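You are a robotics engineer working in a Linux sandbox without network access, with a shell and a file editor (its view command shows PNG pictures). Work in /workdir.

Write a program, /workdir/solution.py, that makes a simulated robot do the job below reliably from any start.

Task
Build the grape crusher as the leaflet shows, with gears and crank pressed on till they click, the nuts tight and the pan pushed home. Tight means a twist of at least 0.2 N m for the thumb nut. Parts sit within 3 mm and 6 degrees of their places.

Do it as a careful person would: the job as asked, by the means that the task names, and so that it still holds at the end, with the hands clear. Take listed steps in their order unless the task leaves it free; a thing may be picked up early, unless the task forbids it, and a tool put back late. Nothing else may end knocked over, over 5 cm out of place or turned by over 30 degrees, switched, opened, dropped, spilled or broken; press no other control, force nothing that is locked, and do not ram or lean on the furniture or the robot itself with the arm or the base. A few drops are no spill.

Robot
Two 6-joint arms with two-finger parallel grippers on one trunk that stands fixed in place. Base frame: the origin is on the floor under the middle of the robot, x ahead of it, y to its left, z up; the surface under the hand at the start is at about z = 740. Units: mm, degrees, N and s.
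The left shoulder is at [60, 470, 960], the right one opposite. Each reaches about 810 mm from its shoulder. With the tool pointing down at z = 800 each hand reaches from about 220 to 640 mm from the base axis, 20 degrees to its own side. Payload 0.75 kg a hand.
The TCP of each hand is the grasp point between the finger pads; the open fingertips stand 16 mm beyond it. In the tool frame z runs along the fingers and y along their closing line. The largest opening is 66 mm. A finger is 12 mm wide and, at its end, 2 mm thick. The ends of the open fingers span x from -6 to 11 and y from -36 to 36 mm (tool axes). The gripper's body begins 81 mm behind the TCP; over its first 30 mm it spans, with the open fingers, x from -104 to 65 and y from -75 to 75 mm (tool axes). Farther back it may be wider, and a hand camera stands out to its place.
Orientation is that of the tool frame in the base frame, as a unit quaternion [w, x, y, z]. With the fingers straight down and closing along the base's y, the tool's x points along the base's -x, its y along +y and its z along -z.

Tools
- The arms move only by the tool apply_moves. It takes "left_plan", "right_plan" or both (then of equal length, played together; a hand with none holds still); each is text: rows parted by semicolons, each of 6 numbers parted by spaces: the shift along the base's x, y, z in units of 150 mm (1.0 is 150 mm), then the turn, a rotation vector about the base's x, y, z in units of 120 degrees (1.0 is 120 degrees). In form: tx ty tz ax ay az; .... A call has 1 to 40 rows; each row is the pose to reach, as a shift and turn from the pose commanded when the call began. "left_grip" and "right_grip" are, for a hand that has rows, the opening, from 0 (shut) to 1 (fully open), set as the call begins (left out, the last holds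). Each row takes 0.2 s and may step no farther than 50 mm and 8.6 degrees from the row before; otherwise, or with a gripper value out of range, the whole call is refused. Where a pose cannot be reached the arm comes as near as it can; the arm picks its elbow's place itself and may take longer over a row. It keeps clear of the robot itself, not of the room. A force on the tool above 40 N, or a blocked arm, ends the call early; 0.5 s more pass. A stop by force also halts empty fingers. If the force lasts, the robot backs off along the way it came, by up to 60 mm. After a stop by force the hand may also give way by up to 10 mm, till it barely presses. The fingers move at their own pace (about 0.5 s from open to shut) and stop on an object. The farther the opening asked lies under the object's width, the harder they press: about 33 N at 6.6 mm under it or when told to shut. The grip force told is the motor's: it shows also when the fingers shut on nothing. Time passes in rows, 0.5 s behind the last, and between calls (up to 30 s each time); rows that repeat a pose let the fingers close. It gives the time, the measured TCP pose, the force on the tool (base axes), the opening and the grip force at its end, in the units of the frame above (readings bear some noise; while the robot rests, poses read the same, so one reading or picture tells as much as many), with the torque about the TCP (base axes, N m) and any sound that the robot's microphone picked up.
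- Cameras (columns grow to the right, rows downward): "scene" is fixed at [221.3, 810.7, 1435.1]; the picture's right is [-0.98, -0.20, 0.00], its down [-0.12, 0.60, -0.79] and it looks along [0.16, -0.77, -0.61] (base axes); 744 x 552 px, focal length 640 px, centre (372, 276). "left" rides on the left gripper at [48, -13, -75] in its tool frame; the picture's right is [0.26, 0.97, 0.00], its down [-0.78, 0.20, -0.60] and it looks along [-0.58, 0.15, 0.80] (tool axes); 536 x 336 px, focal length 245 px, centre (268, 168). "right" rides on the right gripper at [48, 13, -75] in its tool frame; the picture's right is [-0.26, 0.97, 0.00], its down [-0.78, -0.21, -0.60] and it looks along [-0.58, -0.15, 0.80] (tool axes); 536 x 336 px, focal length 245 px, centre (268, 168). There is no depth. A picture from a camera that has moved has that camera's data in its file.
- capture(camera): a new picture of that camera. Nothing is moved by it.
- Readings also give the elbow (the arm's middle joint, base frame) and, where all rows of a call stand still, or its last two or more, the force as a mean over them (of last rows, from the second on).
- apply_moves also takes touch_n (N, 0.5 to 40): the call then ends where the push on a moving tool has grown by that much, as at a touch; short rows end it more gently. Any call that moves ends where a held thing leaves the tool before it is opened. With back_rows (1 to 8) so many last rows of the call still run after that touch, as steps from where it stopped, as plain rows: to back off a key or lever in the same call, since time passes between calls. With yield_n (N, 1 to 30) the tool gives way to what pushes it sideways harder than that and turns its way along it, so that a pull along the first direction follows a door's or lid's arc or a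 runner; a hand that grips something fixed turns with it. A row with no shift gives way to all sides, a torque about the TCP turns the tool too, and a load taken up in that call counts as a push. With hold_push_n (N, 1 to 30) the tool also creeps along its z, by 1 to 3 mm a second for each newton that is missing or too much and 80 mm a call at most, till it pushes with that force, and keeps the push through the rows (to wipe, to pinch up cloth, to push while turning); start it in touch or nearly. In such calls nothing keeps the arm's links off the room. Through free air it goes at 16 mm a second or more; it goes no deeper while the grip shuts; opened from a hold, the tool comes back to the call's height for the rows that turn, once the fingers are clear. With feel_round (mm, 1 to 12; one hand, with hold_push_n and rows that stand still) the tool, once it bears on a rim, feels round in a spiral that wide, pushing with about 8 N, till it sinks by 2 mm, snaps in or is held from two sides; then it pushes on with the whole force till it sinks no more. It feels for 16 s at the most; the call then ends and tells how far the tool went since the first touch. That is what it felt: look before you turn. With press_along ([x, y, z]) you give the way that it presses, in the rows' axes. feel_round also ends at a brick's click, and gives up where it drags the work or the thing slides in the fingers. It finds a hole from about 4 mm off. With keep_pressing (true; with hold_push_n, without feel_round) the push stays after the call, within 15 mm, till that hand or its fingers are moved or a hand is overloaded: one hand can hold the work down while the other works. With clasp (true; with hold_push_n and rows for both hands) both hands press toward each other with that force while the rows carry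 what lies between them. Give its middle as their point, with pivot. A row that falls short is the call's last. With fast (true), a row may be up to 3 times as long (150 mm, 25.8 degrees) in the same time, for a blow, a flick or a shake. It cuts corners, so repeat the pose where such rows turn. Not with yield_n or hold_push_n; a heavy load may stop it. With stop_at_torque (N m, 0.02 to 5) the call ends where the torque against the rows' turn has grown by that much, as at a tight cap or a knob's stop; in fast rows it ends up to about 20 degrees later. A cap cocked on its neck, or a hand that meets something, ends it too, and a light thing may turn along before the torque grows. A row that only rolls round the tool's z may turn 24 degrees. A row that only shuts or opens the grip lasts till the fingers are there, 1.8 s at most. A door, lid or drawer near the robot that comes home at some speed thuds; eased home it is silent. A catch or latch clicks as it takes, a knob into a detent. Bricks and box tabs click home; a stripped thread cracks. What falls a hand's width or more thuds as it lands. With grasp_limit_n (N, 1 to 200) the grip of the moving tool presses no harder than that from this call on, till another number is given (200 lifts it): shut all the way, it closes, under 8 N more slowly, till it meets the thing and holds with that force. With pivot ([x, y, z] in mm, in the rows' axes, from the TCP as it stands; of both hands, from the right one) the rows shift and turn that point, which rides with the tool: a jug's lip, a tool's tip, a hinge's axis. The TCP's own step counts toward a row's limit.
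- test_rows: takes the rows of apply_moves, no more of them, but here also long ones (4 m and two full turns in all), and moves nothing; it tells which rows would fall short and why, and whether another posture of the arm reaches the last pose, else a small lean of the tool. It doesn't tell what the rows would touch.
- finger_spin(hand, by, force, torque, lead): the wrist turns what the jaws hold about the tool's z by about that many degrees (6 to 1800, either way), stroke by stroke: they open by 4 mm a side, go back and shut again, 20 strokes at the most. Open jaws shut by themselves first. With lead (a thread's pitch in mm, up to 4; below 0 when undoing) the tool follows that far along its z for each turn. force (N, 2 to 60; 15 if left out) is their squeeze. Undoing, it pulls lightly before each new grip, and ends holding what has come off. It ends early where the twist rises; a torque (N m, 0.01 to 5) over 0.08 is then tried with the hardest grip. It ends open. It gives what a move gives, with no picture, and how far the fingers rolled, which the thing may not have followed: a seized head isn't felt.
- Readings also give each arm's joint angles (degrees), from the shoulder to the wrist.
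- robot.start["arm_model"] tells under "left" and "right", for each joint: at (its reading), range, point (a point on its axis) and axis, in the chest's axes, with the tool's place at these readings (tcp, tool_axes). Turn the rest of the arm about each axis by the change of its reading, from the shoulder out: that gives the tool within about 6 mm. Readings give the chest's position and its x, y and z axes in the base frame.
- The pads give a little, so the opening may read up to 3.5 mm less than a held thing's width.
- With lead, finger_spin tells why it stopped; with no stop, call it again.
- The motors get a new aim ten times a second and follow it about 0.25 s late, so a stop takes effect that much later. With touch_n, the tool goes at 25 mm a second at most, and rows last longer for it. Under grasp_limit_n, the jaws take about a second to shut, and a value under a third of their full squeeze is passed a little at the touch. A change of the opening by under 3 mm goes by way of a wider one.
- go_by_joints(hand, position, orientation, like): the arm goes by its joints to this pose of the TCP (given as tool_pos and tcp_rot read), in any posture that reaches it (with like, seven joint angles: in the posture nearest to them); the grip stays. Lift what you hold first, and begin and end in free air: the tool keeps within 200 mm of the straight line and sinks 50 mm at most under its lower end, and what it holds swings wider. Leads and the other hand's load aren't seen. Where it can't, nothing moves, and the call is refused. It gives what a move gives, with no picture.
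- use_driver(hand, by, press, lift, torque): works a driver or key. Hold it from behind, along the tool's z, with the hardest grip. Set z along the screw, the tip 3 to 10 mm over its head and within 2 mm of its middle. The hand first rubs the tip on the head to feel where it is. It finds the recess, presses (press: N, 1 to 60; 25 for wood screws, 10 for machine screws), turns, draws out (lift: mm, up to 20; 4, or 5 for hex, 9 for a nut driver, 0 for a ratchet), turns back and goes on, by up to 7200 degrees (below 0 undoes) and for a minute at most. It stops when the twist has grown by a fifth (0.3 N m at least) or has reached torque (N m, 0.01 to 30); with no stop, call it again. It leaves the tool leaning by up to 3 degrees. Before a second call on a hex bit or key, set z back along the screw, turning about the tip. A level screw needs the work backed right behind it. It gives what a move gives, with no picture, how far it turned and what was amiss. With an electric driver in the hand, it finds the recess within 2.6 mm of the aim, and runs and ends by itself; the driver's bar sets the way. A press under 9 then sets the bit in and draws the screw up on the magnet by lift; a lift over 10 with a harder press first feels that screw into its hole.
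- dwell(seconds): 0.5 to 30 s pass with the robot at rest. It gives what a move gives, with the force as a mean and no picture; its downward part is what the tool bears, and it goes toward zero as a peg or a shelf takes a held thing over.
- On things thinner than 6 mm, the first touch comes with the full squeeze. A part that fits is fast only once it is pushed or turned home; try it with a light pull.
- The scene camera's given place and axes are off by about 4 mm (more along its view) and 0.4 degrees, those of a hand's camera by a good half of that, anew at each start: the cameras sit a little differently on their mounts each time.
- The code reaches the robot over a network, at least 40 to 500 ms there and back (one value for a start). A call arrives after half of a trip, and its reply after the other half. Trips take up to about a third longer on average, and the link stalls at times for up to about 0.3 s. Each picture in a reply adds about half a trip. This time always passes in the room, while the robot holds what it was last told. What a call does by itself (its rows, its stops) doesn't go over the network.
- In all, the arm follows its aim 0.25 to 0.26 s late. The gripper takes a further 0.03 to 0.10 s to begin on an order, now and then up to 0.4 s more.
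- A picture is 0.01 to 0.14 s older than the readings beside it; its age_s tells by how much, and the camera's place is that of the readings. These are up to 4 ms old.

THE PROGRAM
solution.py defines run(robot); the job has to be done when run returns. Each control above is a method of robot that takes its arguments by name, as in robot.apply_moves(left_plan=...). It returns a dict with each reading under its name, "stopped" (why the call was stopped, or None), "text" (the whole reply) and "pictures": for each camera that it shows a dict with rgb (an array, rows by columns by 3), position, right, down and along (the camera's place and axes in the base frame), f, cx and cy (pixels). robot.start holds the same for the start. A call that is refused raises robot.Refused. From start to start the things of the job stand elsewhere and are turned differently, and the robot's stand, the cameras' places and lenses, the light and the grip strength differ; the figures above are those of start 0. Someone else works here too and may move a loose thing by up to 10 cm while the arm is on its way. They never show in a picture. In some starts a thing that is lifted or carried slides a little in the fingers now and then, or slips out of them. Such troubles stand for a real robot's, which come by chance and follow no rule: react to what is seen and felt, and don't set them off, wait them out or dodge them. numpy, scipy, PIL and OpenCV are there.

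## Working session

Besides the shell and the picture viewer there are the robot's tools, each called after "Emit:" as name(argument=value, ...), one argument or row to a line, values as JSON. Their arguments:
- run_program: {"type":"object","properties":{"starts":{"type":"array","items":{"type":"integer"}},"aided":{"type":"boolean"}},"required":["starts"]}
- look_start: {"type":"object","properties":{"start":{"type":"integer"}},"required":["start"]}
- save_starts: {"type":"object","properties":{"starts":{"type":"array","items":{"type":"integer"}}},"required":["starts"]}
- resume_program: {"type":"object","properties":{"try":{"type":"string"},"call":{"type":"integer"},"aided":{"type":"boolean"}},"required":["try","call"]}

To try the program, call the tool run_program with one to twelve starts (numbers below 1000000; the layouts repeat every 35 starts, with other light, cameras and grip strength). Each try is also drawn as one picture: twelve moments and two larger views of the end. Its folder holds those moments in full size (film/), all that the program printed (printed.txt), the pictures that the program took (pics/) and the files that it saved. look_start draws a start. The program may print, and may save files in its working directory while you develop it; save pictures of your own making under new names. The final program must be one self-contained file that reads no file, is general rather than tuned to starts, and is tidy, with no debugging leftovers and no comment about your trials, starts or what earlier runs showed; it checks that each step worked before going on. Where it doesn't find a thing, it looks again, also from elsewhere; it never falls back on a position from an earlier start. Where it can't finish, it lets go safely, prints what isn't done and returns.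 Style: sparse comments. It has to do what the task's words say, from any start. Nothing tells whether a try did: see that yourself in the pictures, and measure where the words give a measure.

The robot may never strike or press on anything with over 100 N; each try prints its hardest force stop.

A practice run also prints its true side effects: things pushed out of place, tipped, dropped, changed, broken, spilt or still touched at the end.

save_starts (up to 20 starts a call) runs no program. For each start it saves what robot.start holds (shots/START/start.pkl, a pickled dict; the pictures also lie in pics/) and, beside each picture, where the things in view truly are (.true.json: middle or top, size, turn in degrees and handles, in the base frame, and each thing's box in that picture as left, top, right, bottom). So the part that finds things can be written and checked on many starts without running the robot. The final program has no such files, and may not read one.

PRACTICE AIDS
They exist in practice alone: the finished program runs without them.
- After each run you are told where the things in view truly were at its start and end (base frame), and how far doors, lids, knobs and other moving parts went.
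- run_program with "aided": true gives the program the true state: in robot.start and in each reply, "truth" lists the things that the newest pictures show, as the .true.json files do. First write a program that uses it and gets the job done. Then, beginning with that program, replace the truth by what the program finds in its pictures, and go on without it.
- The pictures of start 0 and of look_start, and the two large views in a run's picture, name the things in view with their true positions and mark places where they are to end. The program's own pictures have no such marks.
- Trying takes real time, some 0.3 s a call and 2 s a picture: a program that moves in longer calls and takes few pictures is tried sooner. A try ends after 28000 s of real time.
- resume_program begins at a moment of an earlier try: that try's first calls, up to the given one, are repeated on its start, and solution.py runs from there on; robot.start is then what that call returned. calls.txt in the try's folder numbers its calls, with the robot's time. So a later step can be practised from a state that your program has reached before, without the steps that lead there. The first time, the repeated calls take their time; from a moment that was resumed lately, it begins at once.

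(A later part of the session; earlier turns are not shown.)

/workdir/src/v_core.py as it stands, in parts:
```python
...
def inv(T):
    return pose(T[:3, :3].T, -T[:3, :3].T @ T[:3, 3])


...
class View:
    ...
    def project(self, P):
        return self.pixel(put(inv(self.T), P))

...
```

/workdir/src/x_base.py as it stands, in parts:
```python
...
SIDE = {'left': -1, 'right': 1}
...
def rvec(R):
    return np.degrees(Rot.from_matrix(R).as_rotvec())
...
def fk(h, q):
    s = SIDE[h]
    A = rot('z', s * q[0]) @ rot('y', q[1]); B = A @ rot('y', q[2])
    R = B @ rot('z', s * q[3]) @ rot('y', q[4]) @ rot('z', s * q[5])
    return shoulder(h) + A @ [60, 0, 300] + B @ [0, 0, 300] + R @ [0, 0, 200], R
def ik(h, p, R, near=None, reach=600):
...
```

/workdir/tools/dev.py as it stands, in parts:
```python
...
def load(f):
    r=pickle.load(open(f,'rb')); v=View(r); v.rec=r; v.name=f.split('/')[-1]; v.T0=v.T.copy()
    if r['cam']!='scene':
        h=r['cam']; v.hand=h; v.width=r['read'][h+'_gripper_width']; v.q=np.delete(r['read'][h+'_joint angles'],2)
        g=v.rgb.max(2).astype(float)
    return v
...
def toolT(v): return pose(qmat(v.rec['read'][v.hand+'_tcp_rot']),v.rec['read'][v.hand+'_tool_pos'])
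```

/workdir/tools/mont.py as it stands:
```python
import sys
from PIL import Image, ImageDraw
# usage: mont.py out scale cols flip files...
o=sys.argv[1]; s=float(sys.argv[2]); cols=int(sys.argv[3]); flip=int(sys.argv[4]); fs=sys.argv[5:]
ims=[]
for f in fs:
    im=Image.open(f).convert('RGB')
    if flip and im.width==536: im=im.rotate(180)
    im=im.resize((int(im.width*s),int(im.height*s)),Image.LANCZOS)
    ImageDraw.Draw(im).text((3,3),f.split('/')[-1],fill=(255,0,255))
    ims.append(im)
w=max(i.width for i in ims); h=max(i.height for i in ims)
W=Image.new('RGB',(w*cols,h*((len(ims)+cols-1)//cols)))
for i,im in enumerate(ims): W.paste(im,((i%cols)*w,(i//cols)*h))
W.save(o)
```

Emit:
run_program(
  starts=[1,2,3,4],
)

```text
start 1: the program ran to its end; ended at 39 s after 43 calls; force stops 0; side effects: none; picture: runs/007_start1/film.png
truly, at the start (base frame, mm): mash pan middle [360.0, 218.0, 773.0], turned 62.0 degrees; bearing block middle [385.0, -182.0, 748.0], turned -125.0 degrees; bearing block middle [485.0, -16.0, 749.0], turned -16.0 degrees; bearing block middle [370.0, -103.0, 748.0], turned -151.0 degrees; bearing block middle [512.0, 282.0, 754.0], turned 90.0 degrees; short shaft roller middle [468.0, -344.0, 776.0], turned -92.0 degrees; long shaft roller middle [456.0, -413.0, 776.0], turned -92.0 degrees; clamp bar middle [442.0, -275.0, 749.0], turned -178.0 degrees; clamp bar middle [665.0, -358.0, 749.0], turned 86.0 degrees; hopper middle [561.0, 136.0, 776.0], turned 7.0 degrees; gear middle [512.0, -481.0, 795.0], turned -92.0 degrees; gear middle [510.0, -545.0, 795.0], turned -92.0 degrees; crank middle [382.0, 52.0, 798.0], turned -90.0 degrees; thumb nut middle [306.0, -510.0, 748.0], turned -43.0 degrees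; thumb nut middle [311.0, -571.0, 748.0], turned 134.0 degrees; thumb nut middle [589.0, -495.0, 759.0], turned -79.0 degrees
truly, at the end (base frame, mm): mash pan middle [360.0, 218.0, 773.0], turned 62.0 degrees; bearing block middle [385.0, -182.0, 748.0], turned -125.0 degrees; bearing block middle [485.0, -16.0, 749.0], turned -16.0 degrees; bearing block middle [370.0, -103.0, 748.0], turned -151.0 degrees; bearing block middle [512.0, 282.0, 754.0], turned 90.0 degrees; short shaft roller middle [468.0, -344.0, 776.0], turned -92.0 degrees; long shaft roller middle [456.0, -413.0, 776.0], turned -92.0 degrees; clamp bar middle [442.0, -275.0, 749.0], turned -178.0 degrees; clamp bar middle [665.0, -358.0, 749.0], turned 86.0 degrees; hopper middle [561.0, 136.0, 776.0], turned 7.0 degrees; crank middle [382.0, 52.0, 798.0], turned -90.0 degrees; thumb nut middle [306.0, -510.0, 748.0], turned -43.0 degrees; thumb nut middle [311.0, -571.0, 748.0], turned 134.0 degrees; thumb nut middle [589.0, -495.0, 759.0], turned -79.0 degrees; crusher frame middle [515.0, -150.0, 811.0], turned -90.0 degrees; hopper board middle [457.0, 141.0, 787.0], turned -90.0 degrees
-2.  -5.6] [-0.4  0.3 -0.1] F [0.7, 0.1, 0.0] T [-0.05, 0.03, -0.01] w 65.7 j [38.1 21.8 81.5  1.8 62.3 37.6] t 22.2 0.73
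right line [ 456. -150.  960.] err [ 0.5 -2.3 -6.9] [-0.4  0.3 -0.2] F [4.6, 2.6, 1.3] T [-0.03, 0.05, 0.06] w 65.7 j [38.1 21.7 81.8  1.8 62.1 37.6] t 23.0 1.35
right line [ 453. -150.  960.] err [  1.4  -3.6 -11. ] [-0.7  0.5 -0.5] F [5.5, 3.4, 0.4] T [0.0, 0.08, 0.06] w 65.7 j [38.1 21.7 82.6  1.8 61.7 37.8] t 23.8 0.74
right line [ 450. -150.  960.] err [  0.4  -3.2 -10.6] [-0.7  0.6 -0.4] F [5.5, 4.6, 0.4] T [-0.04, 0.04, 0.04] w 65.7 j [38.5 21.2 83.3  1.7 61.5 38.1] t 24.5 0.77
right line [ 447. -150.  960.] err [  0.6  -3.1 -10.3] [-0.7  0.6 -0.4] F [5.5, 4.3, 0.0] T [-0.02, 0.06, 0.05] w 65.7 j [38.7 20.8 83.9  1.6 61.4 38.4] t 25.3 0.76
right line [ 444. -150.  960.] err [  0.5  -2.8 -11. ] [-0.7  0.6 -0.4] F [4.6, 2.4, -0.2] T [-0.01, 0.06, 0.05] w 65.7 j [39.  20.4 84.6  1.5 61.1 38.7] t 26.0 0.81
right line [ 441. -150.  960.] err [ 1.3 -2.7 -9.6] [-0.7  0.7 -0.5] F [4.7, 3.7, 1.5] T [-0.02, 0.08, 0.06] w 65.7 j [39.2 20.  85.   1.5 61.  39. ] t 26.9 0.79
right line [ 444. -150.  960.] err [-2.2 -2.9 -9.7] [-0.7  0.6 -0.4] F [-0.5, -0.8, -2.1] T [0.03, -0.02, 0.01] w 65.7 j [39.2 20.  85.1  1.5 61.  39. ] t 27.7 0.7
right line [ 447. -150.  960.] err [-4.3 -2.  -8.5] [-0.6  0.4 -0.4] F [-4.4, -2.5, -1.5] T [0.0, -0.06, -0.04] w 65.7 j [39.2 20.  84.8  1.5 61.1 39. ] t 28.5 1.34
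right line [ 450. -150.  960.] err [-5.6 -0.8 -5. ] [-0.5  0.2 -0.1] F [-4.8, -2.3, -1.1] T [-0.02, -0.01, -0.03] w 65.7 j [39.2 20.  84.1  1.5 61.4 38.8] t 29.2 0.74
right line [ 450. -150.  960.] err [-4.7 -0.8 -4.3] [-0.4  0.  -0. ] F [-3.9, -1.6, -0.9] T [-0.04, 0.04, -0.04] w 50.0 j [39.1 20.1 83.8  1.5 61.5 38.5] t 32.4 1.31
snap g075 1.03
right line [ 450. -150.  960.] err [-4.5 -0.9 -4.7] [-0.6  0.5  0.1] F [-4.8, -3.7, -1.8] T [0.0, -0.06, 0.0] w 32.9 j [39.  20.4 83.4  1.6 62.1 38.3] t 34.0 1.35
snap g050 1.28
right line [ 450. -150.  960.] err [-4.1 -0.9 -4.7] [-0.6  0.5  0.1] F [-3.9, -2.8, -0.5] T [0.03, 0.04, -0.05] w 16.2 j [39.  20.4 83.3  1.6 62.1 38.3] t 35.7 1.38
snap g025 0.88
right line [ 450. -150.  960.] err [-3.8 -0.8 -4.6] [-0.6  0.5  0.1] F [-2.4, -1.6, -0.2] T [-0.03, 0.04, -0.05] w 0.1 j [39.  20.5 83.3  1.6 62.  38.3] t 37.4 1.37
snap g000 0.87
right line [ 450. -150.  960.] err [-3.5 -0.7 -4.4] [-0.5  0.4  0.1] F [-2.1, -1.0, -0.7] T [-0.02, 0.05, -0.04] w 66.0 j [39.  20.5 83.3  1.6 62.  38.3] t 39.2 1.49
snap g100 1.2

start 2: the program ran to its end; ended at 38 s after 43 calls; force stops 0; side effects: none; picture: runs/007_start2/film.png
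truly, at the start (base frame, mm): mash pan middle [364.0, 336.0, 773.0], turned -26.0 degrees; bearing block middle [429.0, 167.0, 759.0], turned 164.0 degrees; bearing block middle [303.0, -18.0, 748.0], turned -22.0 degrees; bearing block middle [274.0, 121.0, 757.0], turned -37.0 degrees; bearing block middle [274.0, 51.0, 748.0], turned 111.0 degrees; short shaft roller middle [404.0, -244.0, 776.0], turned -90.0 degrees; long shaft roller middle [394.0, -314.0, 776.0], turned -90.0 degrees; clamp bar middle [638.0, -359.0, 750.0], turned -179.0 degrees; clamp bar middle [477.0, -497.0, 749.0], turned 173.0 degrees; hopper middle [518.0, 241.0, 776.0], turned -91.0 degrees; gear middle [452.0, -380.0, 795.0], turned -90.0 degrees; gear middle [452.0, -444.0, 795.0], turned -90.0 degrees; crank middle [357.0, 156.0, 798.0], turned -91.0 degrees; thumb nut middle [561.0, -218.0, 759.0], turned 95.0 degrees; thumb nut middle [300.0, -255.0, 759.0], turned -29.0 degrees; thumb nut middle [271.0, -162.0, 748.0], turned 140.0 degrees
truly, at the end (base frame, mm): mash pan middle [364.0, 336.0, 773.0], turned -26.0 degrees; bearing block middle [429.0, 167.0, 759.0], turned 164.0 degrees; bearing block middle [303.0, -18.0, 748.0], turned -22.0 degrees; bearing block middle [274.0, 121.0, 757.0], turned -37.0 degrees; bearing block middle [274.0, 51.0, 748.0], turned 111.0 degrees; short shaft roller middle [404.0, -244.0, 776.0], turned -90.0 degrees; long shaft roller middle [394.0, -314.0, 776.0], turned -90.0 degrees; clamp bar middle [638.0, -359.0, 750.0], turned -179.0 degrees; clamp bar middle [477.0, -497.0, 749.0], turned 173.0 degrees; hopper middle [518.0, 241.0, 776.0], turned -91.0 degrees; gear middle [452.0, -380.0, 795.0], turned -90.0 degrees; gear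 middle [452.0, -444.0, 795.0], turned -90.0 degrees; crank middle [357.0, 156.0, 798.0], turned -91.0 degrees; thumb nut middle [561.0, -218.0, 759.0], turned 95.0 degrees; thumb nut middle [300.0, -255.0, 759.0], turned -29.0 degrees; thumb nut middle [271.0, -162.0, 748.0], turned 140.0 degrees
73
right line [ 459. -150.  960.] err [ 0.5  1.3 -0.8] [0.3 0.1 0.3] F [1.0, 1.1, 1.6] T [-0.03, 0.02, 0.0] w 65.8 j [38.  22.1 80.1  2.4 62.9 37. ] t 21.6 0.73
right line [ 456. -150.  960.] err [ 1.4 -0.3 -4.9] [-0.2  0.6  0.2] F [4.2, 2.0, 0.7] T [-0.07, 0.0, 0.01] w 65.8 j [38.  22.1 80.8  2.4 62.7 37. ] t 22.3 1.39
right line [ 453. -150.  960.] err [ 2.3 -1.2 -7.5] [-0.3  0.8  0.1] F [5.2, 3.3, 0.7] T [-0.03, 0.04, 0.01] w 65.8 j [38.  22.  81.4  2.4 62.6 37.2] t 23.1 0.79
right line [ 450. -150.  960.] err [ 1.9 -1.7 -7.1] [-0.3  0.8  0.1] F [4.7, 3.5, 0.8] T [-0.02, 0.09, 0.05] w 65.8 j [38.2 21.4 82.2  2.4 62.4 37.4] t 23.8 0.68
right line [ 447. -150.  960.] err [ 2.  -1.3 -7.6] [-0.3  0.8  0.1] F [4.3, 2.5, 0.0] T [0.0, 0.1, 0.0] w 65.8 j [38.5 21.  83.   2.3 62.  37.7] t 24.6 0.79
right line [ 444. -150.  960.] err [ 2.4 -0.8 -7.4] [-0.2  0.8  0.1] F [4.5, 3.1, 0.0] T [-0.02, 0.06, 0.04] w 65.8 j [38.8 20.7 83.5  2.2 61.8 38. ] t 25.3 0.7
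right line [ 441. -150.  960.] err [ 1.4 -0.9 -6.1] [-0.3  0.8  0.1] F [4.4, 2.8, 0.1] T [-0.01, 0.06, 0.0] w 65.8 j [39.1 20.  84.2  2.1 61.7 38.3] t 26.1 0.74
right line [ 444. -150.  960.] err [-1.9 -1.1 -6.2] [-0.3  0.8  0.1] F [1.3, 0.6, -0.9] T [-0.03, 0.02, -0.02] w 65.8 j [39.1 20.  84.3  2.1 61.6 38.3] t 26.9 0.75
right line [ 447. -150.  960.] err [-4.2 -0.4 -4.5] [-0.2  0.6  0. ] F [-2.0, -2.1, -0.5] T [0.01, -0.02, -0.04] w 65.8 j [39.1 20.  84.   2.1 61.8 38.3] t 27.6 1.43
right line [ 450. -150.  960.] err [-5.   1.   0.3] [0.1 0.4 0.3] F [-4.0, -3.3, -1.3] T [0.0, -0.04, -0.03] w 65.8 j [39.1 20.  83.2  2.1 62.1 38.1] t 28.4 0.73
right line [ 450. -150.  960.] err [-3.4  1.7  0.6] [0.5 0.1 0.3] F [-0.3, -0.1, 0.6] T [-0.05, 0.03, -0.03] w 49.8 j [39.  20.  83.1  2.3 61.8 37.9] t 31.5 1.27
snap g075 0.96
right line [ 450. -150.  960.] err [-4.2  1.3  0.3] [0.3 0.2 0.3] F [-1.9, -1.9, -0.9] T [0.03, -0.04, 0.03] w 33.0 j [38.9 20.  83.1  2.3 62.  37.9] t 32.9 1.19
snap g050 1.28
right line [ 450. -150.  960.] err [-4.4  0.9  0.4] [0.2 0.6 0.3] F [-3.6, -2.3, -0.8] T [0.03, 0.03, 0.05] w 15.8 j [38.9 20.1 82.9  2.3 62.4 38. ] t 34.5 1.26
snap g025 0.85
right line [ 450. -150.  960.] err [-3.9  0.8  0.5] [0.1 0.5 0.3] F [-1.4, -1.7, 0.0] T [-0.03, 0.04, -0.04] w 0.3 j [38.9 20.1 82.9  2.2 62.4 38. ] t 36.2 1.36
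snap g000 0.9
right line [ 450. -150.  960.] err [-3.7  0.9  0.6] [0.2 0.5 0.3] F [-2.6, -1.5, -1.0] T [0.04, -0.03, 0.04] w 65.9 j [38.9 20.1 82.8  2.3 62.4 37.9] t 38.0 1.53
snap g100 1.19

start 3: the program ran to its end; ended at 51 s after 43 calls; force stops 0; side effects: none; picture: runs/007_start3/film.png
truly, at the start (base frame, mm): mash pan middle [439.0, 346.0, 773.0], turned -170.0 degrees; bearing block middle [454.0, 457.0, 748.0], turned 70.0 degrees; bearing block middle [561.0, 184.0, 759.0], turned 154.0 degrees; bearing block middle [437.0, 135.0, 748.0], turned -99.0 degrees; bearing block middle [600.0, 135.0, 748.0], turned 73.0 degrees; short shaft roller middle [449.0, -205.0, 776.0], turned -90.0 degrees; long shaft roller middle [439.0, -275.0, 776.0], turned -90.0 degrees; clamp bar middle [693.0, -351.0, 749.0], turned -75.0 degrees; clamp bar middle [628.0, -219.0, 760.0], turned -92.0 degrees; hopper middle [661.0, 331.0, 774.0], turned 42.0 degrees; gear middle [498.0, -341.0, 795.0], turned -90.0 degrees; gear middle [498.0, -405.0, 795.0], turned -90.0 degrees; crank middle [416.0, 203.0, 798.0], turned -90.0 degrees; thumb nut middle [589.0, -353.0, 759.0], turned 19.0 degrees; thumb nut middle [301.0, -421.0, 748.0], turned 129.0 degrees; thumb nut middle [394.0, -74.0, 748.0], turned 25.0 degrees
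truly, at the end (base frame, mm): mash pan middle [439.0, 346.0, 773.0], turned -170.0 degrees; bearing block middle [454.0, 457.0, 748.0], turned 70.0 degrees; bearing block middle [561.0, 184.0, 759.0], turned 154.0 degrees; bearing block middle [437.0, 135.0, 748.0], turned -99.0 degrees; bearing block middle [600.0, 135.0, 748.0], turned 73.0 degrees; short shaft roller middle [449.0, -205.0, 776.0], turned -90.0 degrees; long shaft roller middle [439.0, -275.0, 776.0], turned -90.0 degrees; clamp bar middle [693.0, -351.0, 749.0], turned -75.0 degrees; clamp bar middle [628.0, -219.0, 760.0], turned -92.0 degrees; hopper middle [661.0, 331.0, 774.0], turned 42.0 degrees; gear middle [498.0, -341.0, 795.0], turned -90.0 degrees; gear middle [498.0, -405.0, 795.0], turned -90.0 degrees; crank middle [416.0, 203.0, 798.0], turned -90.0 degrees; thumb nut middle [589.0, -353.0, 759.0], turned 19.0 degrees; thumb nut middle [301.0, -421.0, 748.0], turned 129.0 degrees; thumb nut middle [394.0, -74.0, 748.0], turned 25.0 degrees
line [ 459. -150.  960.] err [-2.3  0.   1. ] [0.2 0.2 0.3] F [-1.8, -0.6, 0.5] T [-0.03, 0.03, 0.01] w 66.0 j [38.  21.5 80.6  2.4 63.2 37. ] t 27.7 0.85
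right line [ 456. -150.  960.] err [ 0.5 -0.2  0.2] [0.2 0.4 0.3] F [3.1, 1.3, 0.9] T [-0.06, 0.05, 0.03] w 66.0 j [38.  21.5 80.8  2.4 63.  37. ] t 28.7 1.49
right line [ 453. -150.  960.] err [ 2.1 -1.4 -3.2] [-0.2  0.6  0. ] F [4.9, 2.8, 0.1] T [-0.03, 0.07, 0.04] w 66.0 j [38.  21.5 81.4  2.4 62.8 37.1] t 29.7 0.88
right line [ 450. -150.  960.] err [ 1.8 -2.3 -4.6] [-0.3  0.7 -0.1] F [4.9, 3.5, 0.4] T [-0.04, 0.04, 0.05] w 66.0 j [38.2 21.1 82.3  2.4 62.5 37.4] t 30.7 0.94
right line [ 447. -150.  960.] err [ 1.3 -1.6 -5. ] [-0.1  0.7 -0.1] F [4.7, 4.1, 0.2] T [-0.03, 0.05, 0.02] w 66.0 j [38.6 20.7 83.   2.3 62.1 37.8] t 31.7 0.89
right line [ 444. -150.  960.] err [ 1.  -1.7 -4.4] [-0.1  0.7 -0.1] F [4.5, 3.6, 0.1] T [-0.07, 0.04, 0.08] w 66.0 j [38.8 20.1 83.8  2.2 61.9 38. ] t 32.8 0.92
right line [ 441. -150.  960.] err [ 1.  -1.1 -4.8] [-0.1  0.7 -0.1] F [4.9, 2.5, -0.5] T [-0.02, 0.07, 0.04] w 66.0 j [39.1 19.8 84.4  2.1 61.6 38.3] t 33.8 1.56
right line [ 444. -150.  960.] err [-2.2 -0.9 -4.8] [-0.1  0.7 -0.1] F [2.5, 1.1, -0.3] T [-0.04, 0.01, -0.03] w 66.0 j [39.1 19.8 84.4  2.1 61.6 38.4] t 34.9 0.93
right line [ 447. -150.  960.] err [-4.6 -0.5 -3.7] [-0.1  0.6 -0.1] F [-2.5, -1.3, -1.8] T [0.04, -0.05, -0.04] w 66.0 j [39.1 19.8 84.2  2.1 61.7 38.4] t 36.0 1.01
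right line [ 450. -150.  960.] err [-5.   0.4  0.1] [0.2 0.3 0.2] F [-3.9, -2.9, -1.0] T [0.05, -0.06, -0.01] w 66.0 j [39.  19.8 83.4  2.2 62.  38.1] t 37.0 0.88
right line [ 450. -150.  960.] err [-4.1  0.3  0.8] [0.3 0.2 0.3] F [-2.4, -2.2, -1.0] T [-0.06, 0.03, -0.01] w 49.9 j [38.9 19.8 83.3  2.3 62.  37.8] t 40.6 2.12
snap g075 1.06
right line [ 450. -150.  960.] err [-4.1  0.6  0.9] [0.4 0.3 0.3] F [-2.9, -0.9, 0.3] T [-0.04, -0.01, -0.05] w 33.0 j [38.8 19.9 83.3  2.5 62.  37.7] t 42.9 1.7
snap g050 0.92
right line [ 450. -150.  960.] err [-4.1  0.8  1. ] [0.6 0.3 0.4] F [-2.2, -1.0, -0.6] T [-0.11, 0.05, -0.04] w 17.0 j [38.8 19.9 83.2  2.6 62.  37.6] t 45.1 1.7
snap g025 1.76
right line [ 450. -150.  960.] err [-3.4  0.4  1.2] [0.4 0.1 0.5] F [-2.8, -1.9, -0.4] T [0.05, 0.04, -0.02] w 0.0 j [38.8 19.9 83.2  2.4 62.  37.6] t 47.5 1.62
snap g000 1.03
right line [ 450. -150.  960.] err [-4.  0.  1.] [0.3 0.5 0.3] F [-4.3, -3.1, -1.2] T [-0.02, -0.06, 0.05] w 66.0 j [38.8 19.9 83.1  2.4 62.3 37.6] t 50.0 1.69
snap g100 1.0

start 4: the program ran to its end; ended at 51 s after 43 calls; force stops 0; side effects: none; picture: runs/007_start4/film.png
truly, at the start (base frame, mm): mash pan middle [425.0, 360.0, 773.0], turned -27.0 degrees; bearing block middle [560.0, 121.0, 749.0], turned 3.0 degrees; bearing block middle [332.0, 0.0, 748.0], turned 7.0 degrees; bearing block middle [365.0, -77.0, 748.0], turned 121.0 degrees; bearing block middle [531.0, 391.0, 759.0], turned -42.0 degrees; short shaft roller middle [451.0, -275.0, 776.0], turned -82.0 degrees; long shaft roller middle [451.0, -346.0, 776.0], turned -82.0 degrees; clamp bar middle [587.0, -356.0, 760.0], turned -82.0 degrees; clamp bar middle [649.0, -388.0, 760.0], turned 83.0 degrees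; hopper middle [680.0, 311.0, 774.0], turned -168.0 degrees; gear middle [517.0, -404.0, 795.0], turned -82.0 degrees; gear middle [526.0, -467.0, 795.0], turned -82.0 degrees; crank middle [445.0, 170.0, 798.0], turned -85.0 degrees; thumb nut middle [699.0, -312.0, 748.0], turned -113.0 degrees; thumb nut middle [650.0, -249.0, 748.0], turned 156.0 degrees; thumb nut middle [355.0, -154.0, 748.0], turned 16.0 degrees
truly, at the end (base frame, mm): mash pan middle [425.0, 360.0, 773.0], turned -27.0 degrees; bearing block middle [560.0, 121.0, 749.0], turned 3.0 degrees; bearing block middle [332.0, 0.0, 748.0], turned 7.0 degrees; bearing block middle [365.0, -77.0, 748.0], turned 121.0 degrees; bearing block middle [531.0, 391.0, 759.0], turned -42.0 degrees; short shaft roller middle [451.0, -275.0, 776.0], turned -82.0 degrees; long shaft roller middle [451.0, -346.0, 776.0], turned -82.0 degrees; clamp bar middle [587.0, -356.0, 760.0], turned -82.0 degrees; clamp bar middle [649.0, -388.0, 760.0], turned 83.0 degrees; hopper middle [680.0, 311.0, 774.0], turned -168.0 degrees; gear middle [517.0, -404.0, 795.0], turned -82.0 degrees; gear middle [526.0, -467.0, 795.0], turned -82.0 degrees; crank middle [445.0, 170.0, 798.0], turned -85.0 degrees; thumb nut middle [699.0, -312.0, 748.0], turned -113.0 degrees; thumb nut middle [650.0, -249.0, 748.0], turned 156.0 degrees; thumb nut middle [355.0, -154.0, 748.0], turned 16.0 degrees
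rr [-2.2 -0.4 -1.7] [ 0.2  0.6 -0. ] F [1.1, 0.6, 1.0] T [-0.06, 0.05, -0.03] w 66.2 j [37.9 21.7 80.8  2.7 63.  37.1] t 28.3 0.89
right line [ 456. -150.  960.] err [ 0.4 -1.  -3. ] [ 0.2  0.6 -0. ] F [4.1, 3.0, 0.7] T [-0.05, 0.05, 0.02] w 66.2 j [37.9 21.7 81.1  2.7 62.8 37.1] t 29.3 1.59
right line [ 453. -150.  960.] err [ 1.6 -2.2 -6.4] [-0.   1.  -0.1] F [5.6, 2.7, 0.3] T [-0.04, 0.03, 0.06] w 66.2 j [37.9 21.7 81.8  2.7 62.5 37.1] t 30.5 1.09
right line [ 450. -150.  960.] err [ 1.6 -3.3 -7.4] [-0.1  1.1 -0.3] F [5.0, 3.0, 0.3] T [-0.02, 0.05, 0.03] w 66.2 j [38.  21.2 82.7  2.7 62.2 37.3] t 31.6 1.02
right line [ 447. -150.  960.] err [ 1.1 -2.7 -7.2] [-0.1  1.1 -0.3] F [4.8, 2.6, -0.2] T [-0.01, 0.05, 0.01] w 66.2 j [38.4 20.8 83.3  2.6 62.  37.7] t 32.6 0.89
right line [ 444. -150.  960.] err [ 1.1 -3.3 -6.7] [-0.1  1.1 -0.1] F [5.2, 3.7, 0.4] T [-0.02, 0.07, 0.03] w 66.2 j [38.6 20.2 84.   2.5 61.8 37.9] t 33.6 0.92
right line [ 441. -150.  960.] err [ 1.1 -2.6 -6.5] [-0.1  1.1 -0.1] F [5.3, 4.0, 0.1] T [-0.02, 0.06, 0.08] w 66.2 j [38.8 19.9 84.6  2.4 61.6 38.1] t 34.6 1.61
right line [ 444. -150.  960.] err [-2.  -2.6 -6.5] [-0.1  1.1 -0.1] F [0.9, 0.3, -1.2] T [0.04, -0.03, 0.0] w 66.2 j [38.9 19.8 84.6  2.4 61.6 38.2] t 35.7 0.89
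right line [ 447. -150.  960.] err [-5.2 -2.6 -6.2] [-0.2  1.2 -0.1] F [-2.2, -1.4, -2.1] T [0.04, -0.01, -0.07] w 66.2 j [38.9 19.8 84.6  2.4 61.7 38.2] t 36.8 0.98
right line [ 450. -150.  960.] err [-6.1 -1.3 -2.2] [ 0.1  0.7 -0. ] F [-4.8, -1.8, -1.1] T [0.02, -0.07, -0.06] w 66.2 j [38.9 19.9 83.8  2.4 62.  38.1] t 37.8 1.01
right line [ 450. -150.  960.] err [-5.5 -0.4 -1.5] [ 0.3  0.6 -0. ] F [-1.6, -0.1, 0.1] T [-0.04, 0.03, -0.03] w 50.2 j [38.8 19.9 83.7  2.5 61.9 38. ] t 41.4 2.18
snap g075 1.11
right line [ 450. -150.  960.] err [-5.7 -0.7 -1.4] [ 0.2  0.7 -0. ] F [-4.2, -3.4, -0.5] T [0.08, -0.03, -0.03] w 32.8 j [38.8 19.9 83.6  2.5 62.1 38. ] t 43.7 1.64
snap g050 1.43
right line [ 450. -150.  960.] err [-5.7 -1.1 -1.2] [ 0.1  0.8 -0. ] F [-4.5, -2.9, -0.1] T [0.03, -0.04, -0.07] w 16.9 j [38.8 19.9 83.5  2.5 62.3 38. ] t 46.0 1.77
snap g025 1.55
right line [ 450. -150.  960.] err [-5.4 -0.4 -1. ] [ 0.3  0.8 -0. ] F [-2.3, -1.5, 0.5] T [-0.04, 0.04, -0.02] w 0.0 j [38.8 19.9 83.4  2.7 62.2 37.9] t 48.2 1.59
snap g000 1.14
right line [ 450. -150.  960.] err [-5.  -0.4 -0.8] [ 0.3  0.8 -0. ] F [-3.2, -2.7, -1.1] T [0.04, -0.02, -0.05] w 65.9 j [38.8 20.  83.4  2.7 62.3 37.9] t 50.7 1.86
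snap g100 1.12
```

```bash
cd /workdir; ls -ld --time-style=full-iso runs/*; ls -l --time-style=full-iso runs/*_start[1-4]/{log.pkl,g075.png}
```

```text
drwxr-xr-x 3 agent agent 4096 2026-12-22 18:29:51.461590826 +0000 runs/003_start22
drwxr-xr-x 4 agent agent 4096 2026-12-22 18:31:51.497595889 +0000 runs/004_start0
drwxr-xr-x 4 agent agent 4096 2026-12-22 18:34:56.429603689 +0000 runs/005_start0
drwxr-xr-x 4 agent agent 4096 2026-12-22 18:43:13.665624662 +0000 runs/006_start0
drwxr-xr-x 4 agent agent 4096 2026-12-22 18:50:20.361642659 +0000 runs/007_start1
drwxr-xr-x 4 agent agent 4096 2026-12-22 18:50:19.849642638 +0000 runs/007_start2
drwxr-xr-x 4 agent agent 4096 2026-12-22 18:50:28.465643001 +0000 runs/007_start3
drwxr-xr-x 4 agent agent 4096 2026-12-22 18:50:31.417643126 +0000 runs/007_start4
-rw-r--r-- 1 agent agent 260209 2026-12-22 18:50:01.293641855 +0000 runs/007_start1/g075.png
-rw-r--r-- 1 agent agent  11634 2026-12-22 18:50:11.161985475 +0000 runs/007_start1/log.pkl
-rw-r--r-- 1 agent agent 271190 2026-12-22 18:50:01.261641854 +0000 runs/007_start2/g075.png
-rw-r--r-- 1 agent agent  11634 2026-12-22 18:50:10.867345944 +0000 runs/007_start2/log.pkl
-rw-r--r-- 1 agent agent 268943 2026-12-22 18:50:07.153642102 +0000 runs/007_start3/g075.png
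-rw-r--r-- 1 agent agent  11634 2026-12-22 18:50:18.628971976 +0000 runs/007_start3/log.pkl
-rw-r--r-- 1 agent agent 263777 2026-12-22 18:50:09.393642197 +0000 runs/007_start4/g075.png
-rw-r--r-- 1 agent agent  11634 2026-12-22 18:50:21.544363501 +0000 runs/007_start4/log.pkl
```

```bash
cd /workdir; cat > tools/b4.py <<'E'
exec(open('/workdir/tools/dev.py').read())
for n in (1,3):
    L=pickle.load(open(f'runs/007_start{n}/log.pkl','rb'))
    q0=None
    for tag,c,m,F,t in L[:18]:
        qc=ik('right',*c); qm=ik('right',*m)
        if q0 is None: q0=qc
        print(tag,t,qc-q0,qm-q0,'e',qm-qc,m[0]-c[0])
E
python3 tools/b4.py; d=runs/007_start2; python3 tools/mont.py v/a.png 1.8 2 0 $d/g100.png $d/g050.png $d/g025.png $d/g000.png
```

```text
go 2.0 [0. 0. 0. 0. 0. 0.] [-0.41 -0.71  1.96  0.05 -0.28 -0.1 ] e [-0.41 -0.71  1.96  0.05 -0.28 -0.1 ] [-4.1 -7.7 -5.2]
dwell 3.5 [0. 0. 0. 0. 0. 0.] [-0.4  -0.75  1.96  0.07 -0.42 -0.11] e [-0.4  -0.75  1.96  0.07 -0.42 -0.11] [-3.8 -7.3 -4.8]
dwell 6.1 [0. 0. 0. 0. 0. 0.] [-0.34 -0.69  1.81  0.05 -0.34 -0.04] e [-0.34 -0.69  1.81  0.05 -0.34 -0.04] [-3.8 -6.7 -4.5]
s2 6.9 [ 0.   -0.13 -0.39 -0.01  0.52  0.02] [-0.32 -0.67  1.25 -0.04  0.12  0.03] e [-0.32 -0.54  1.63 -0.04 -0.39  0.01] [-2.9 -6.1 -4.7]
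s2 7.6 [ 0.   -0.26 -0.78 -0.02  1.03  0.04] [-0.35 -0.66  1.06  0.01  0.57 -0.  ] e [-0.35 -0.41  1.83  0.03 -0.46 -0.04] [-3.4 -6.5 -7. ]
s2 8.4 [ 0.   -0.38 -1.18 -0.03  1.55  0.06] [-0.25 -0.73  1.03 -0.17  0.47  0.16] e [-0.25 -0.35  2.2  -0.14 -1.09  0.1 ] [-3.2 -6.  -9.2]
s2 9.2 [ 0.   -0.49 -1.58 -0.03  2.07  0.07] [-0.23 -0.63  0.44 -0.2   1.12  0.21] e [-0.23 -0.14  2.02 -0.17 -0.96  0.14] [ -2.9  -5.6 -10.1]
s2 9.9 [ 0.   -0.38 -1.18 -0.03  1.55  0.06] [-0.12 -0.68  0.47 -0.29  0.88  0.34] e [-0.12 -0.3   1.65 -0.27 -0.68  0.29] [-2.8 -4.7 -6.7]
s2 10.7 [ 0.   -0.26 -0.78 -0.02  1.03  0.04] [-0.12 -0.65  0.39 -0.23  0.45  0.32] e [-0.12 -0.39  1.17 -0.21 -0.58  0.28] [-1.5 -3.4 -3.1]
s2 11.4 [ 0.   -0.13 -0.39 -0.01  0.52  0.02] [-0.1  -0.57  0.3  -0.27  0.05  0.34] e [-0.1  -0.44  0.68 -0.26 -0.47  0.32] [-0.1 -2.3  0.2]
s2 12.2 [ 0. -0.  0. -0.  0.  0.] [-0.1  -0.58  0.67 -0.32 -0.56  0.35] e [-0.1  -0.58  0.67 -0.32 -0.56  0.35] [ 0.3 -2.2  1.6]
s2 13.0 [ 0.    0.14  0.38  0.01 -0.51 -0.02] [-0.1  -0.32  0.86 -0.32 -1.01  0.34] e [-0.1  -0.46  0.48 -0.32 -0.5   0.36] [ 0.8 -1.8  1.6]
s2 13.8 [ 0.    0.28  0.75  0.02 -1.03 -0.04] [-0.07 -0.3   1.28 -0.32 -1.45  0.36] e [-0.07 -0.58  0.53 -0.34 -0.43  0.4 ] [ 0.3 -1.9  2.3]
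s2 14.5 [ 0.    0.42  1.12  0.03 -1.54 -0.06] [-0.06 -0.2   1.88 -0.31 -2.16  0.35] e [-0.06 -0.62  0.77 -0.34 -0.63  0.41] [-0.1 -2.1  1.4]
s2 15.3 [ 0.    0.28  0.75  0.02 -1.03 -0.04] [-0.09 -0.21  1.93 -0.24 -1.95  0.3 ] e [-0.09 -0.48  1.18 -0.26 -0.93  0.33] [-0.8 -2.7 -2. ]
s2 16.0 [ 0.    0.14  0.38  0.01 -0.51 -0.02] [-0.09 -0.03  1.66 -0.25 -1.12  0.31] e [-0.09 -0.16  1.28 -0.26 -0.6   0.33] [-2.  -3.7 -5.7]
s2 16.8 [ 0. -0.  0. -0.  0.  0.] [-0.11 -0.12  1.81 -0.19 -0.92  0.27] e [-0.11 -0.12  1.81 -0.19 -0.92  0.27] [-3.1 -4.5 -8.9]
dwell 18.4 [ 0. -0.  0. -0.  0.  0.] [-0.07 -0.15  1.81 -0.28 -0.98  0.35] e [-0.07 -0.15  1.81 -0.28 -0.98  0.35] [-3.  -4.3 -8.6]
go 1.7 [0. 0. 0. 0. 0. 0.] [-0.06  0.58  0.07  0.46  0.1  -0.11] e [-0.06  0.58  0.07  0.46  0.1  -0.11] [-1.1  0.3 -5.6]
dwell 3.5 [0. 0. 0. 0. 0. 0.] [-0.09  0.52  0.23  0.48  0.01 -0.27] e [-0.09  0.52  0.23  0.48  0.01 -0.27] [-1.3 -0.1 -5.9]
dwell 6.3 [0. 0. 0. 0. 0. 0.] [-0.05  0.44  0.33  0.39 -0.1  -0.2 ] e [-0.05  0.44  0.33  0.39 -0.1  -0.2 ] [-1.4 -0.1 -5.7]
s2 7.4 [ 0.   -0.13 -0.39 -0.01  0.52  0.02] [-0.1   0.46  0.25  0.52  0.47 -0.28] e [-0.1   0.59  0.63  0.52 -0.05 -0.3 ] [-2.6 -1.1 -8.9]
s2 8.4 [ 0.   -0.26 -0.78 -0.02  1.03  0.04] [-0.05  0.48 -0.03  0.45  1.04 -0.19] e [-0.05  0.74  0.74  0.47  0.01 -0.23] [ -3.3  -1.3 -10.9]
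s2 9.5 [ 0.   -0.38 -1.18 -0.03  1.55  0.06] [-0.05  0.39 -0.4   0.44  1.5  -0.17] e [-0.05  0.77  0.77  0.47 -0.05 -0.23] [ -3.2  -1.2 -11.3]
s2 10.5 [ 0.   -0.49 -1.58 -0.03  2.07  0.07] [-0.05  0.22 -0.66  0.44  1.94 -0.16] e [-0.05  0.71  0.92  0.47 -0.14 -0.23] [ -3.4  -1.4 -11.6]
s2 11.5 [ 0.   -0.38 -1.18 -0.03  1.55  0.06] [-0.09  0.08 -0.54  0.49  1.64 -0.22] e [-0.09  0.45  0.63  0.52  0.09 -0.28] [-2.9 -1.3 -7.8]
s2 12.5 [ 0.   -0.26 -0.78 -0.02  1.03  0.04] [-0.07  0.14 -0.6   0.55  1.14 -0.23] e [-0.07  0.4   0.18  0.57  0.11 -0.27] [-1.6  0.2 -4.6]
s2 13.6 [ 0.   -0.13 -0.39 -0.01  0.52  0.02] [-0.05  0.17 -0.67  0.41  0.84 -0.17] e [-0.05  0.3  -0.28  0.42  0.33 -0.19] [-0.4  0.8 -1.2]
s2 14.6 [ 0. -0.  0. -0.  0.  0.] [-0.03  0.14 -0.11  0.42  0.32 -0.17] e [-0.03  0.14 -0.11  0.42  0.32 -0.17] [-1.1  0.5 -0.8]
s2 15.6 [ 0.    0.14  0.38  0.01 -0.51 -0.02] [-0.05  0.06  0.25  0.48 -0.3  -0.23] e [-0.05 -0.07 -0.13  0.47  0.22 -0.21] [-0.7  0.7  1.3]
s2 16.6 [ 0.    0.28  0.75  0.02 -1.03 -0.04] [-0.1   0.09  0.77  0.5  -0.85 -0.31] e [-0.1  -0.18  0.02  0.49  0.18 -0.27] [-0.9  0.1  1.4]
s2 17.7 [ 0.    0.42  1.12  0.03 -1.54 -0.06] [-0.06  0.07  1.29  0.49 -1.35 -0.17] e [-0.06 -0.35  0.18  0.46  0.18 -0.12] [-1.6 -0.2  1.9]
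s2 18.7 [ 0.    0.28  0.75  0.02 -1.03 -0.04] [-0.07  0.14  1.23  0.46 -1.02 -0.27] e [-0.07 -0.14  0.48  0.44  0.01 -0.24] [-2.2 -0.8 -1.6]
s2 19.8 [ 0.    0.14  0.38  0.01 -0.51 -0.02] [-0.02  0.09  1.3   0.3  -0.65 -0.16] e [-0.02 -0.05  0.92  0.29 -0.14 -0.14] [-3.4 -1.8 -4.9]
s2 20.8 [ 0. -0.  0. -0.  0.  0.] [-0.06  0.02  1.05  0.46 -0.15 -0.24] e [-0.06  0.02  1.05  0.46 -0.15 -0.24] [-3.9 -2.  -6.2]
dwell 22.6 [ 0. -0.  0. -0.  0.  0.] [-0.06  0.05  0.9   0.46 -0.03 -0.23] e [-0.06  0.05  0.9   0.46 -0.03 -0.23] [-3.7 -1.8 -5.7]
```

View /workdir/v/a.png

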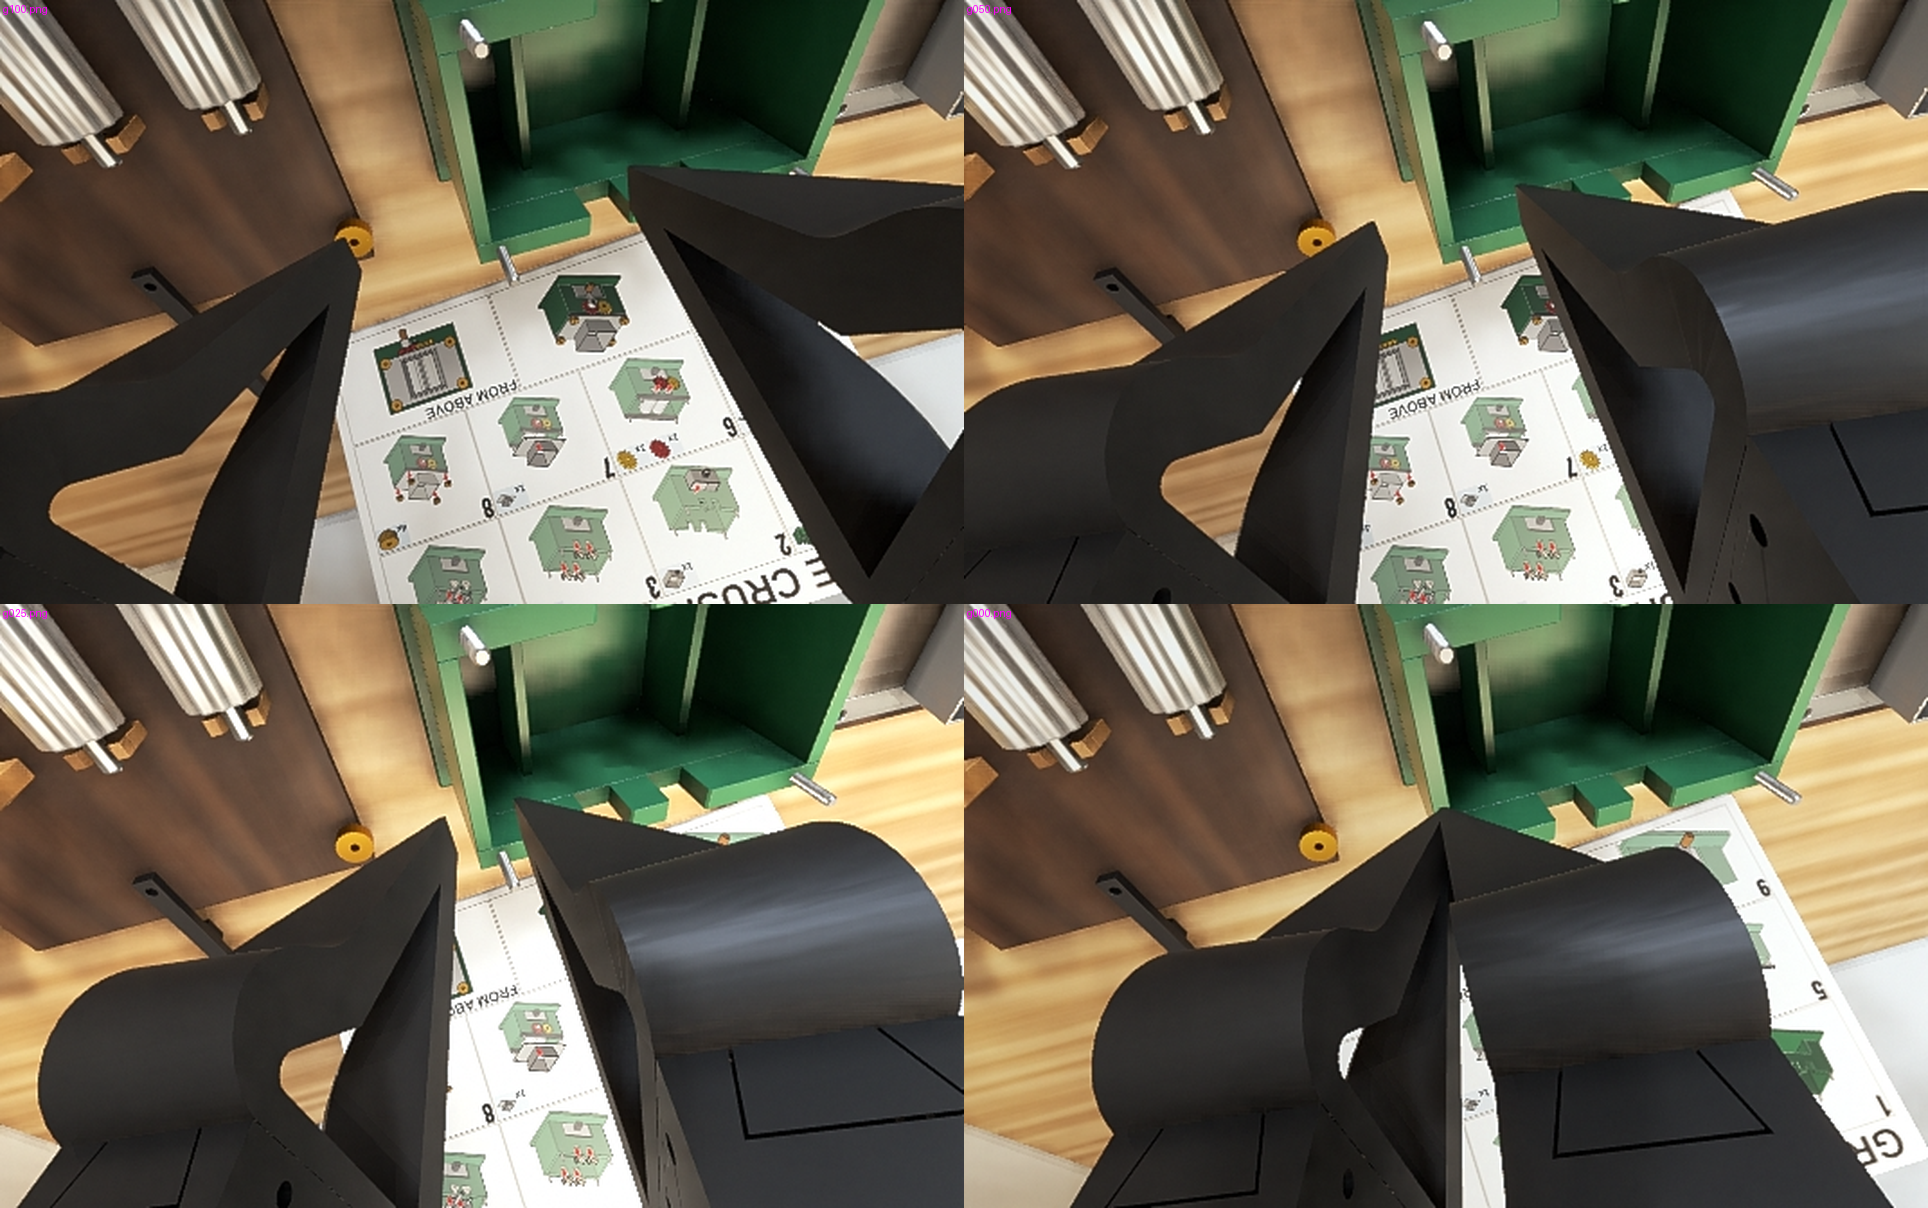

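```bash
cd /workdir; cat > tools/b5.py <<'E'
exec(open('/workdir/tools/dev.py').read())
V={k:load(f'runs/007_start2/g{k}.pkl') for k in ('100','050','025','000')}
for k,v in V.items(): v.T=inv(toolT(v))@v.T0
print(V['100'].T)
def tri(obs,s):
    def res(P): return np.concatenate([V[k].project(P+[0,s*V[k].width/2,0])-(np.array(uv)/1.8-.5) for k,uv in obs.items()])
    r=least_squares(res,np.zeros(3)); return r.x,np.abs(r.fun).max()
print('A',tri({'100':(338,236),'050':(407,223),'025':(442,213),'000':(477,203)},-1))
print('B',tri({'100':(361,268),'050':(424,257),'025':(457,248)},-1))
print("A'",tri({'100':(630,168),'050':(554,185),'025':(515,194)},1))
print("hole tip",tri({'100':(328,304),'050':(402,288),'025':(439,280)},-1))
print("hole tip'",tri({'100':(664,228),'050':(576,247)},1))
print("hole corner",tri({'100':(49,510),'050':(196,474),'025':(280,468)},-1))
print("hole kink",tri({'100':(183,452),'050':(300,435)},-1))
print("lug corner",tri({'050':(783,437),'025':(657,451),'000':(532,466)},1))
print("lug corner2",tri({'025':(964,399),'000':(806,434)},1))
print("lug top",tri({'025':(833,219),'000':(705,243)},1))
print("lug top in",tri({'050':(694,256),'025':(584,279),'000':(487,300)},1))
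print("lugL corner",tri({'025':(72,545),'000':(168,532)},-1))
def jac(h,q):
    p,R=fk(h,q); J=np.zeros((6,6))
    for j in range(6):
        p1,R1=fk(h,q+np.eye(6)[j]*.01); J[:3,j]=(p1-p)/.01; J[3:,j]=rvec(R1@R.T)/.01
    return J
import re
for f in ('runs/006_start0/printed.txt','runs/007_start1/printed.txt','runs/007_start3/printed.txt'):
  for h in SIDE:
    E=[];Tq=[];Q=[]
    for l in open(f):
        if not l.startswith(h+' '): continue
        g=[np.array([float(x) for x in re.split('[ ,]+',s.strip())]) for s in re.findall(r'\[(.*?)\]',l)]
        c,ep,er,F,T,q=g; p,R=fk(h,q); J=jac(h,q)
        E.append(np.linalg.solve(J,np.r_[ep,er])); Tq.append(J[:3].T@F*180/np.pi/1000+J[3:].T@T); Q.append(q)
    if not E: continue
    E=np.array(E);Tq=np.array(Tq); print(f,h,len(E))
    for j in range(6):
        a=np.polyfit(E[:,j],Tq[:,j],1); print(' j',j,'k Nm/rad %.1f'%(a[0]*57.3),'e0 %.2f'%(-a[1]/a[0]),'corr %.2f'%np.corrcoef(E[:,j],Tq[:,j])[0,1],'e pct',np.percentile(E[:,j],[3,25,50,75,97]),'tau',np.percentile(Tq[:,j],[3,50,97]))
E
python3 tools/b5.py
```

```text
[[ -0.26  -0.77  -0.58  47.92]
 [  0.97  -0.21  -0.15  12.74]
 [ -0.    -0.6    0.8  -75.61]
 [  0.     0.     0.     1.  ]]
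A (array([ 9.31,  1.49, 14.12]), np.float64(1.6241167127114977))
B (array([-2.24,  1.06, 18.18]), np.float64(1.5106256915614722))
A' (array([ 7.51,  1.93, 17.64]), np.float64(0.6764139788280943))
hole tip (array([ 1.24, -0.71, -0.09]), np.float64(0.7491494052525525))
hole tip' (array([ 2.13,  2.91, -1.17]), np.float64(0.368757009158287))
hole corner (array([ 18.7 ,  -5.43, -53.22]), np.float64(1.3034027385276659))
hole kink (array([  9.55,  -4.32, -41.76]), np.float64(2.3005615784270788))
lug corner (array([ 19.66,   9.15, -57.93]), np.float64(5.552894081072623))
lug corner2 (array([ 24.07,  24.53, -60.5 ]), np.float64(3.213287362868556))
lug top (array([ 30.25,  23.12, -50.17]), np.float64(1.1243261046230373))
lug top in (array([ 26.79,   7.57, -46.53]), np.float64(2.3318228884440657))
lugL corner (array([ 23.94, -15.66, -60.88]), np.float64(0.23645739487358242))
runs/006_start0/printed.txt left 66
 j 0 k Nm/rad 2.1 e0 0.69 corr 0.07 e pct [-0.63 -0.47 -0.18  0.24  0.77] tau [-0.42 -0.06  0.37]
 j 1 k Nm/rad 24.3 e0 -0.42 corr 0.54 e pct [-1.48 -0.74 -0.09  0.66  1.39] tau [-0.85  0.18  1.13]
 j 2 k Nm/rad 31.6 e0 0.07 corr 0.48 e pct [-1.21 -0.39  0.35  0.99  1.82] tau [-1.48  0.24  1.97]
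 j 3 k Nm/rad 0.7 e0 0.31 corr 0.09 e pct [-1.55 -0.82  0.47  0.87  1.41] tau [-0.21 -0.01  0.22]
 j 4 k Nm/rad -6.3 e0 1.35 corr -0.23 e pct [-0.74 -0.14  0.52  2.14  2.78] tau [-0.9  -0.06  1.41]
 j 5 k Nm/rad 0.0 e0 0.36 corr 0.01 e pct [-1.49 -0.73 -0.3   0.57  1.44] tau [-0.08  0.    0.08]
runs/006_start0/printed.txt right 97
 j 0 k Nm/rad 27.3 e0 -0.02 corr 0.41 e pct [-0.59 -0.24 -0.04  0.24  0.64] tau [-0.41  0.02  0.6 ]
 j 1 k Nm/rad 27.7 e0 -0.28 corr 0.55 e pct [-1.63 -0.61  0.12  0.78  1.84] tau [-1.06  0.24  1.48]
 j 2 k Nm/rad 26.0 e0 -0.22 corr 0.43 e pct [-1.84 -0.46  0.16  0.76  1.29] tau [-1.39  0.07  1.65]
 j 3 k Nm/rad 2.4 e0 0.46 corr 0.24 e pct [-1.92 -0.48  0.25  0.87  1.94] tau [-0.22  0.    0.16]
 j 4 k Nm/rad -3.2 e0 1.29 corr -0.14 e pct [-0.75 -0.02  0.35  1.58  3.74] tau [-0.85 -0.04  1.09]
 j 5 k Nm/rad 0.2 e0 -2.26 corr 0.07 e pct [-2.26 -0.72 -0.05  0.4   1.61] tau [-0.06  0.    0.07]
runs/007_start1/printed.txt right 34
 j 0 k Nm/rad 26.9 e0 0.04 corr 0.37 e pct [-0.36 -0.21 -0.08  0.27  0.43] tau [-0.62 -0.01  0.59]
 j 1 k Nm/rad -6.2 e0 1.25 corr -0.08 e pct [-0.61 -0.49 -0.3  -0.02  0.83] tau [-1.12  0.29  1.07]
 j 2 k Nm/rad 123.0 e0 1.00 corr 0.80 e pct [0.46 0.74 1.17 1.7  2.01] tau [-2.01  0.9   2.18]
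 j 3 k Nm/rad -24.8 e0 -0.29 corr -0.41 e pct [-0.45 -0.31 -0.23 -0.21  0.05] tau [-0.25 -0.01  0.2 ]
 j 4 k Nm/rad -12.3 e0 0.61 corr -0.07 e pct [-0.99 -0.75 -0.59 -0.42 -0.05] tau [-1.3   0.55  1.22]
 j 5 k Nm/rad 5.4 e0 0.42 corr 0.54 e pct [-0.09  0.22  0.33  0.41  0.71] tau [-0.06 -0.01  0.05]
runs/007_start3/printed.txt right 34
 j 0 k Nm/rad 42.0 e0 -0.14 corr 0.49 e pct [-0.4  -0.09 -0.05  0.09  0.27] tau [-0.45  0.09  0.59]
 j 1 k Nm/rad 8.4 e0 -1.92 corr 0.13 e pct [-0.81 -0.49 -0.01  0.54  0.76] tau [-0.62  0.22  1.43]
 j 2 k Nm/rad 134.5 e0 0.42 corr 0.92 e pct [-0.34 -0.03  0.6   0.84  1.06] tau [-1.66  0.25  1.76]
 j 3 k Nm/rad -5.3 e0 0.79 corr -0.11 e pct [0.25 0.37 0.47 0.52 0.67] tau [-0.17  0.03  0.19]
 j 4 k Nm/rad -140.5 e0 -0.00 corr -0.69 e pct [-0.29 -0.16 -0.    0.15  0.38] tau [-1.14 -0.03  1.05]
 j 5 k Nm/rad 4.4 e0 -0.34 corr 0.45 e pct [-0.56 -0.36 -0.28 -0.08  0.06] tau [-0.06  0.01  0.04]
```

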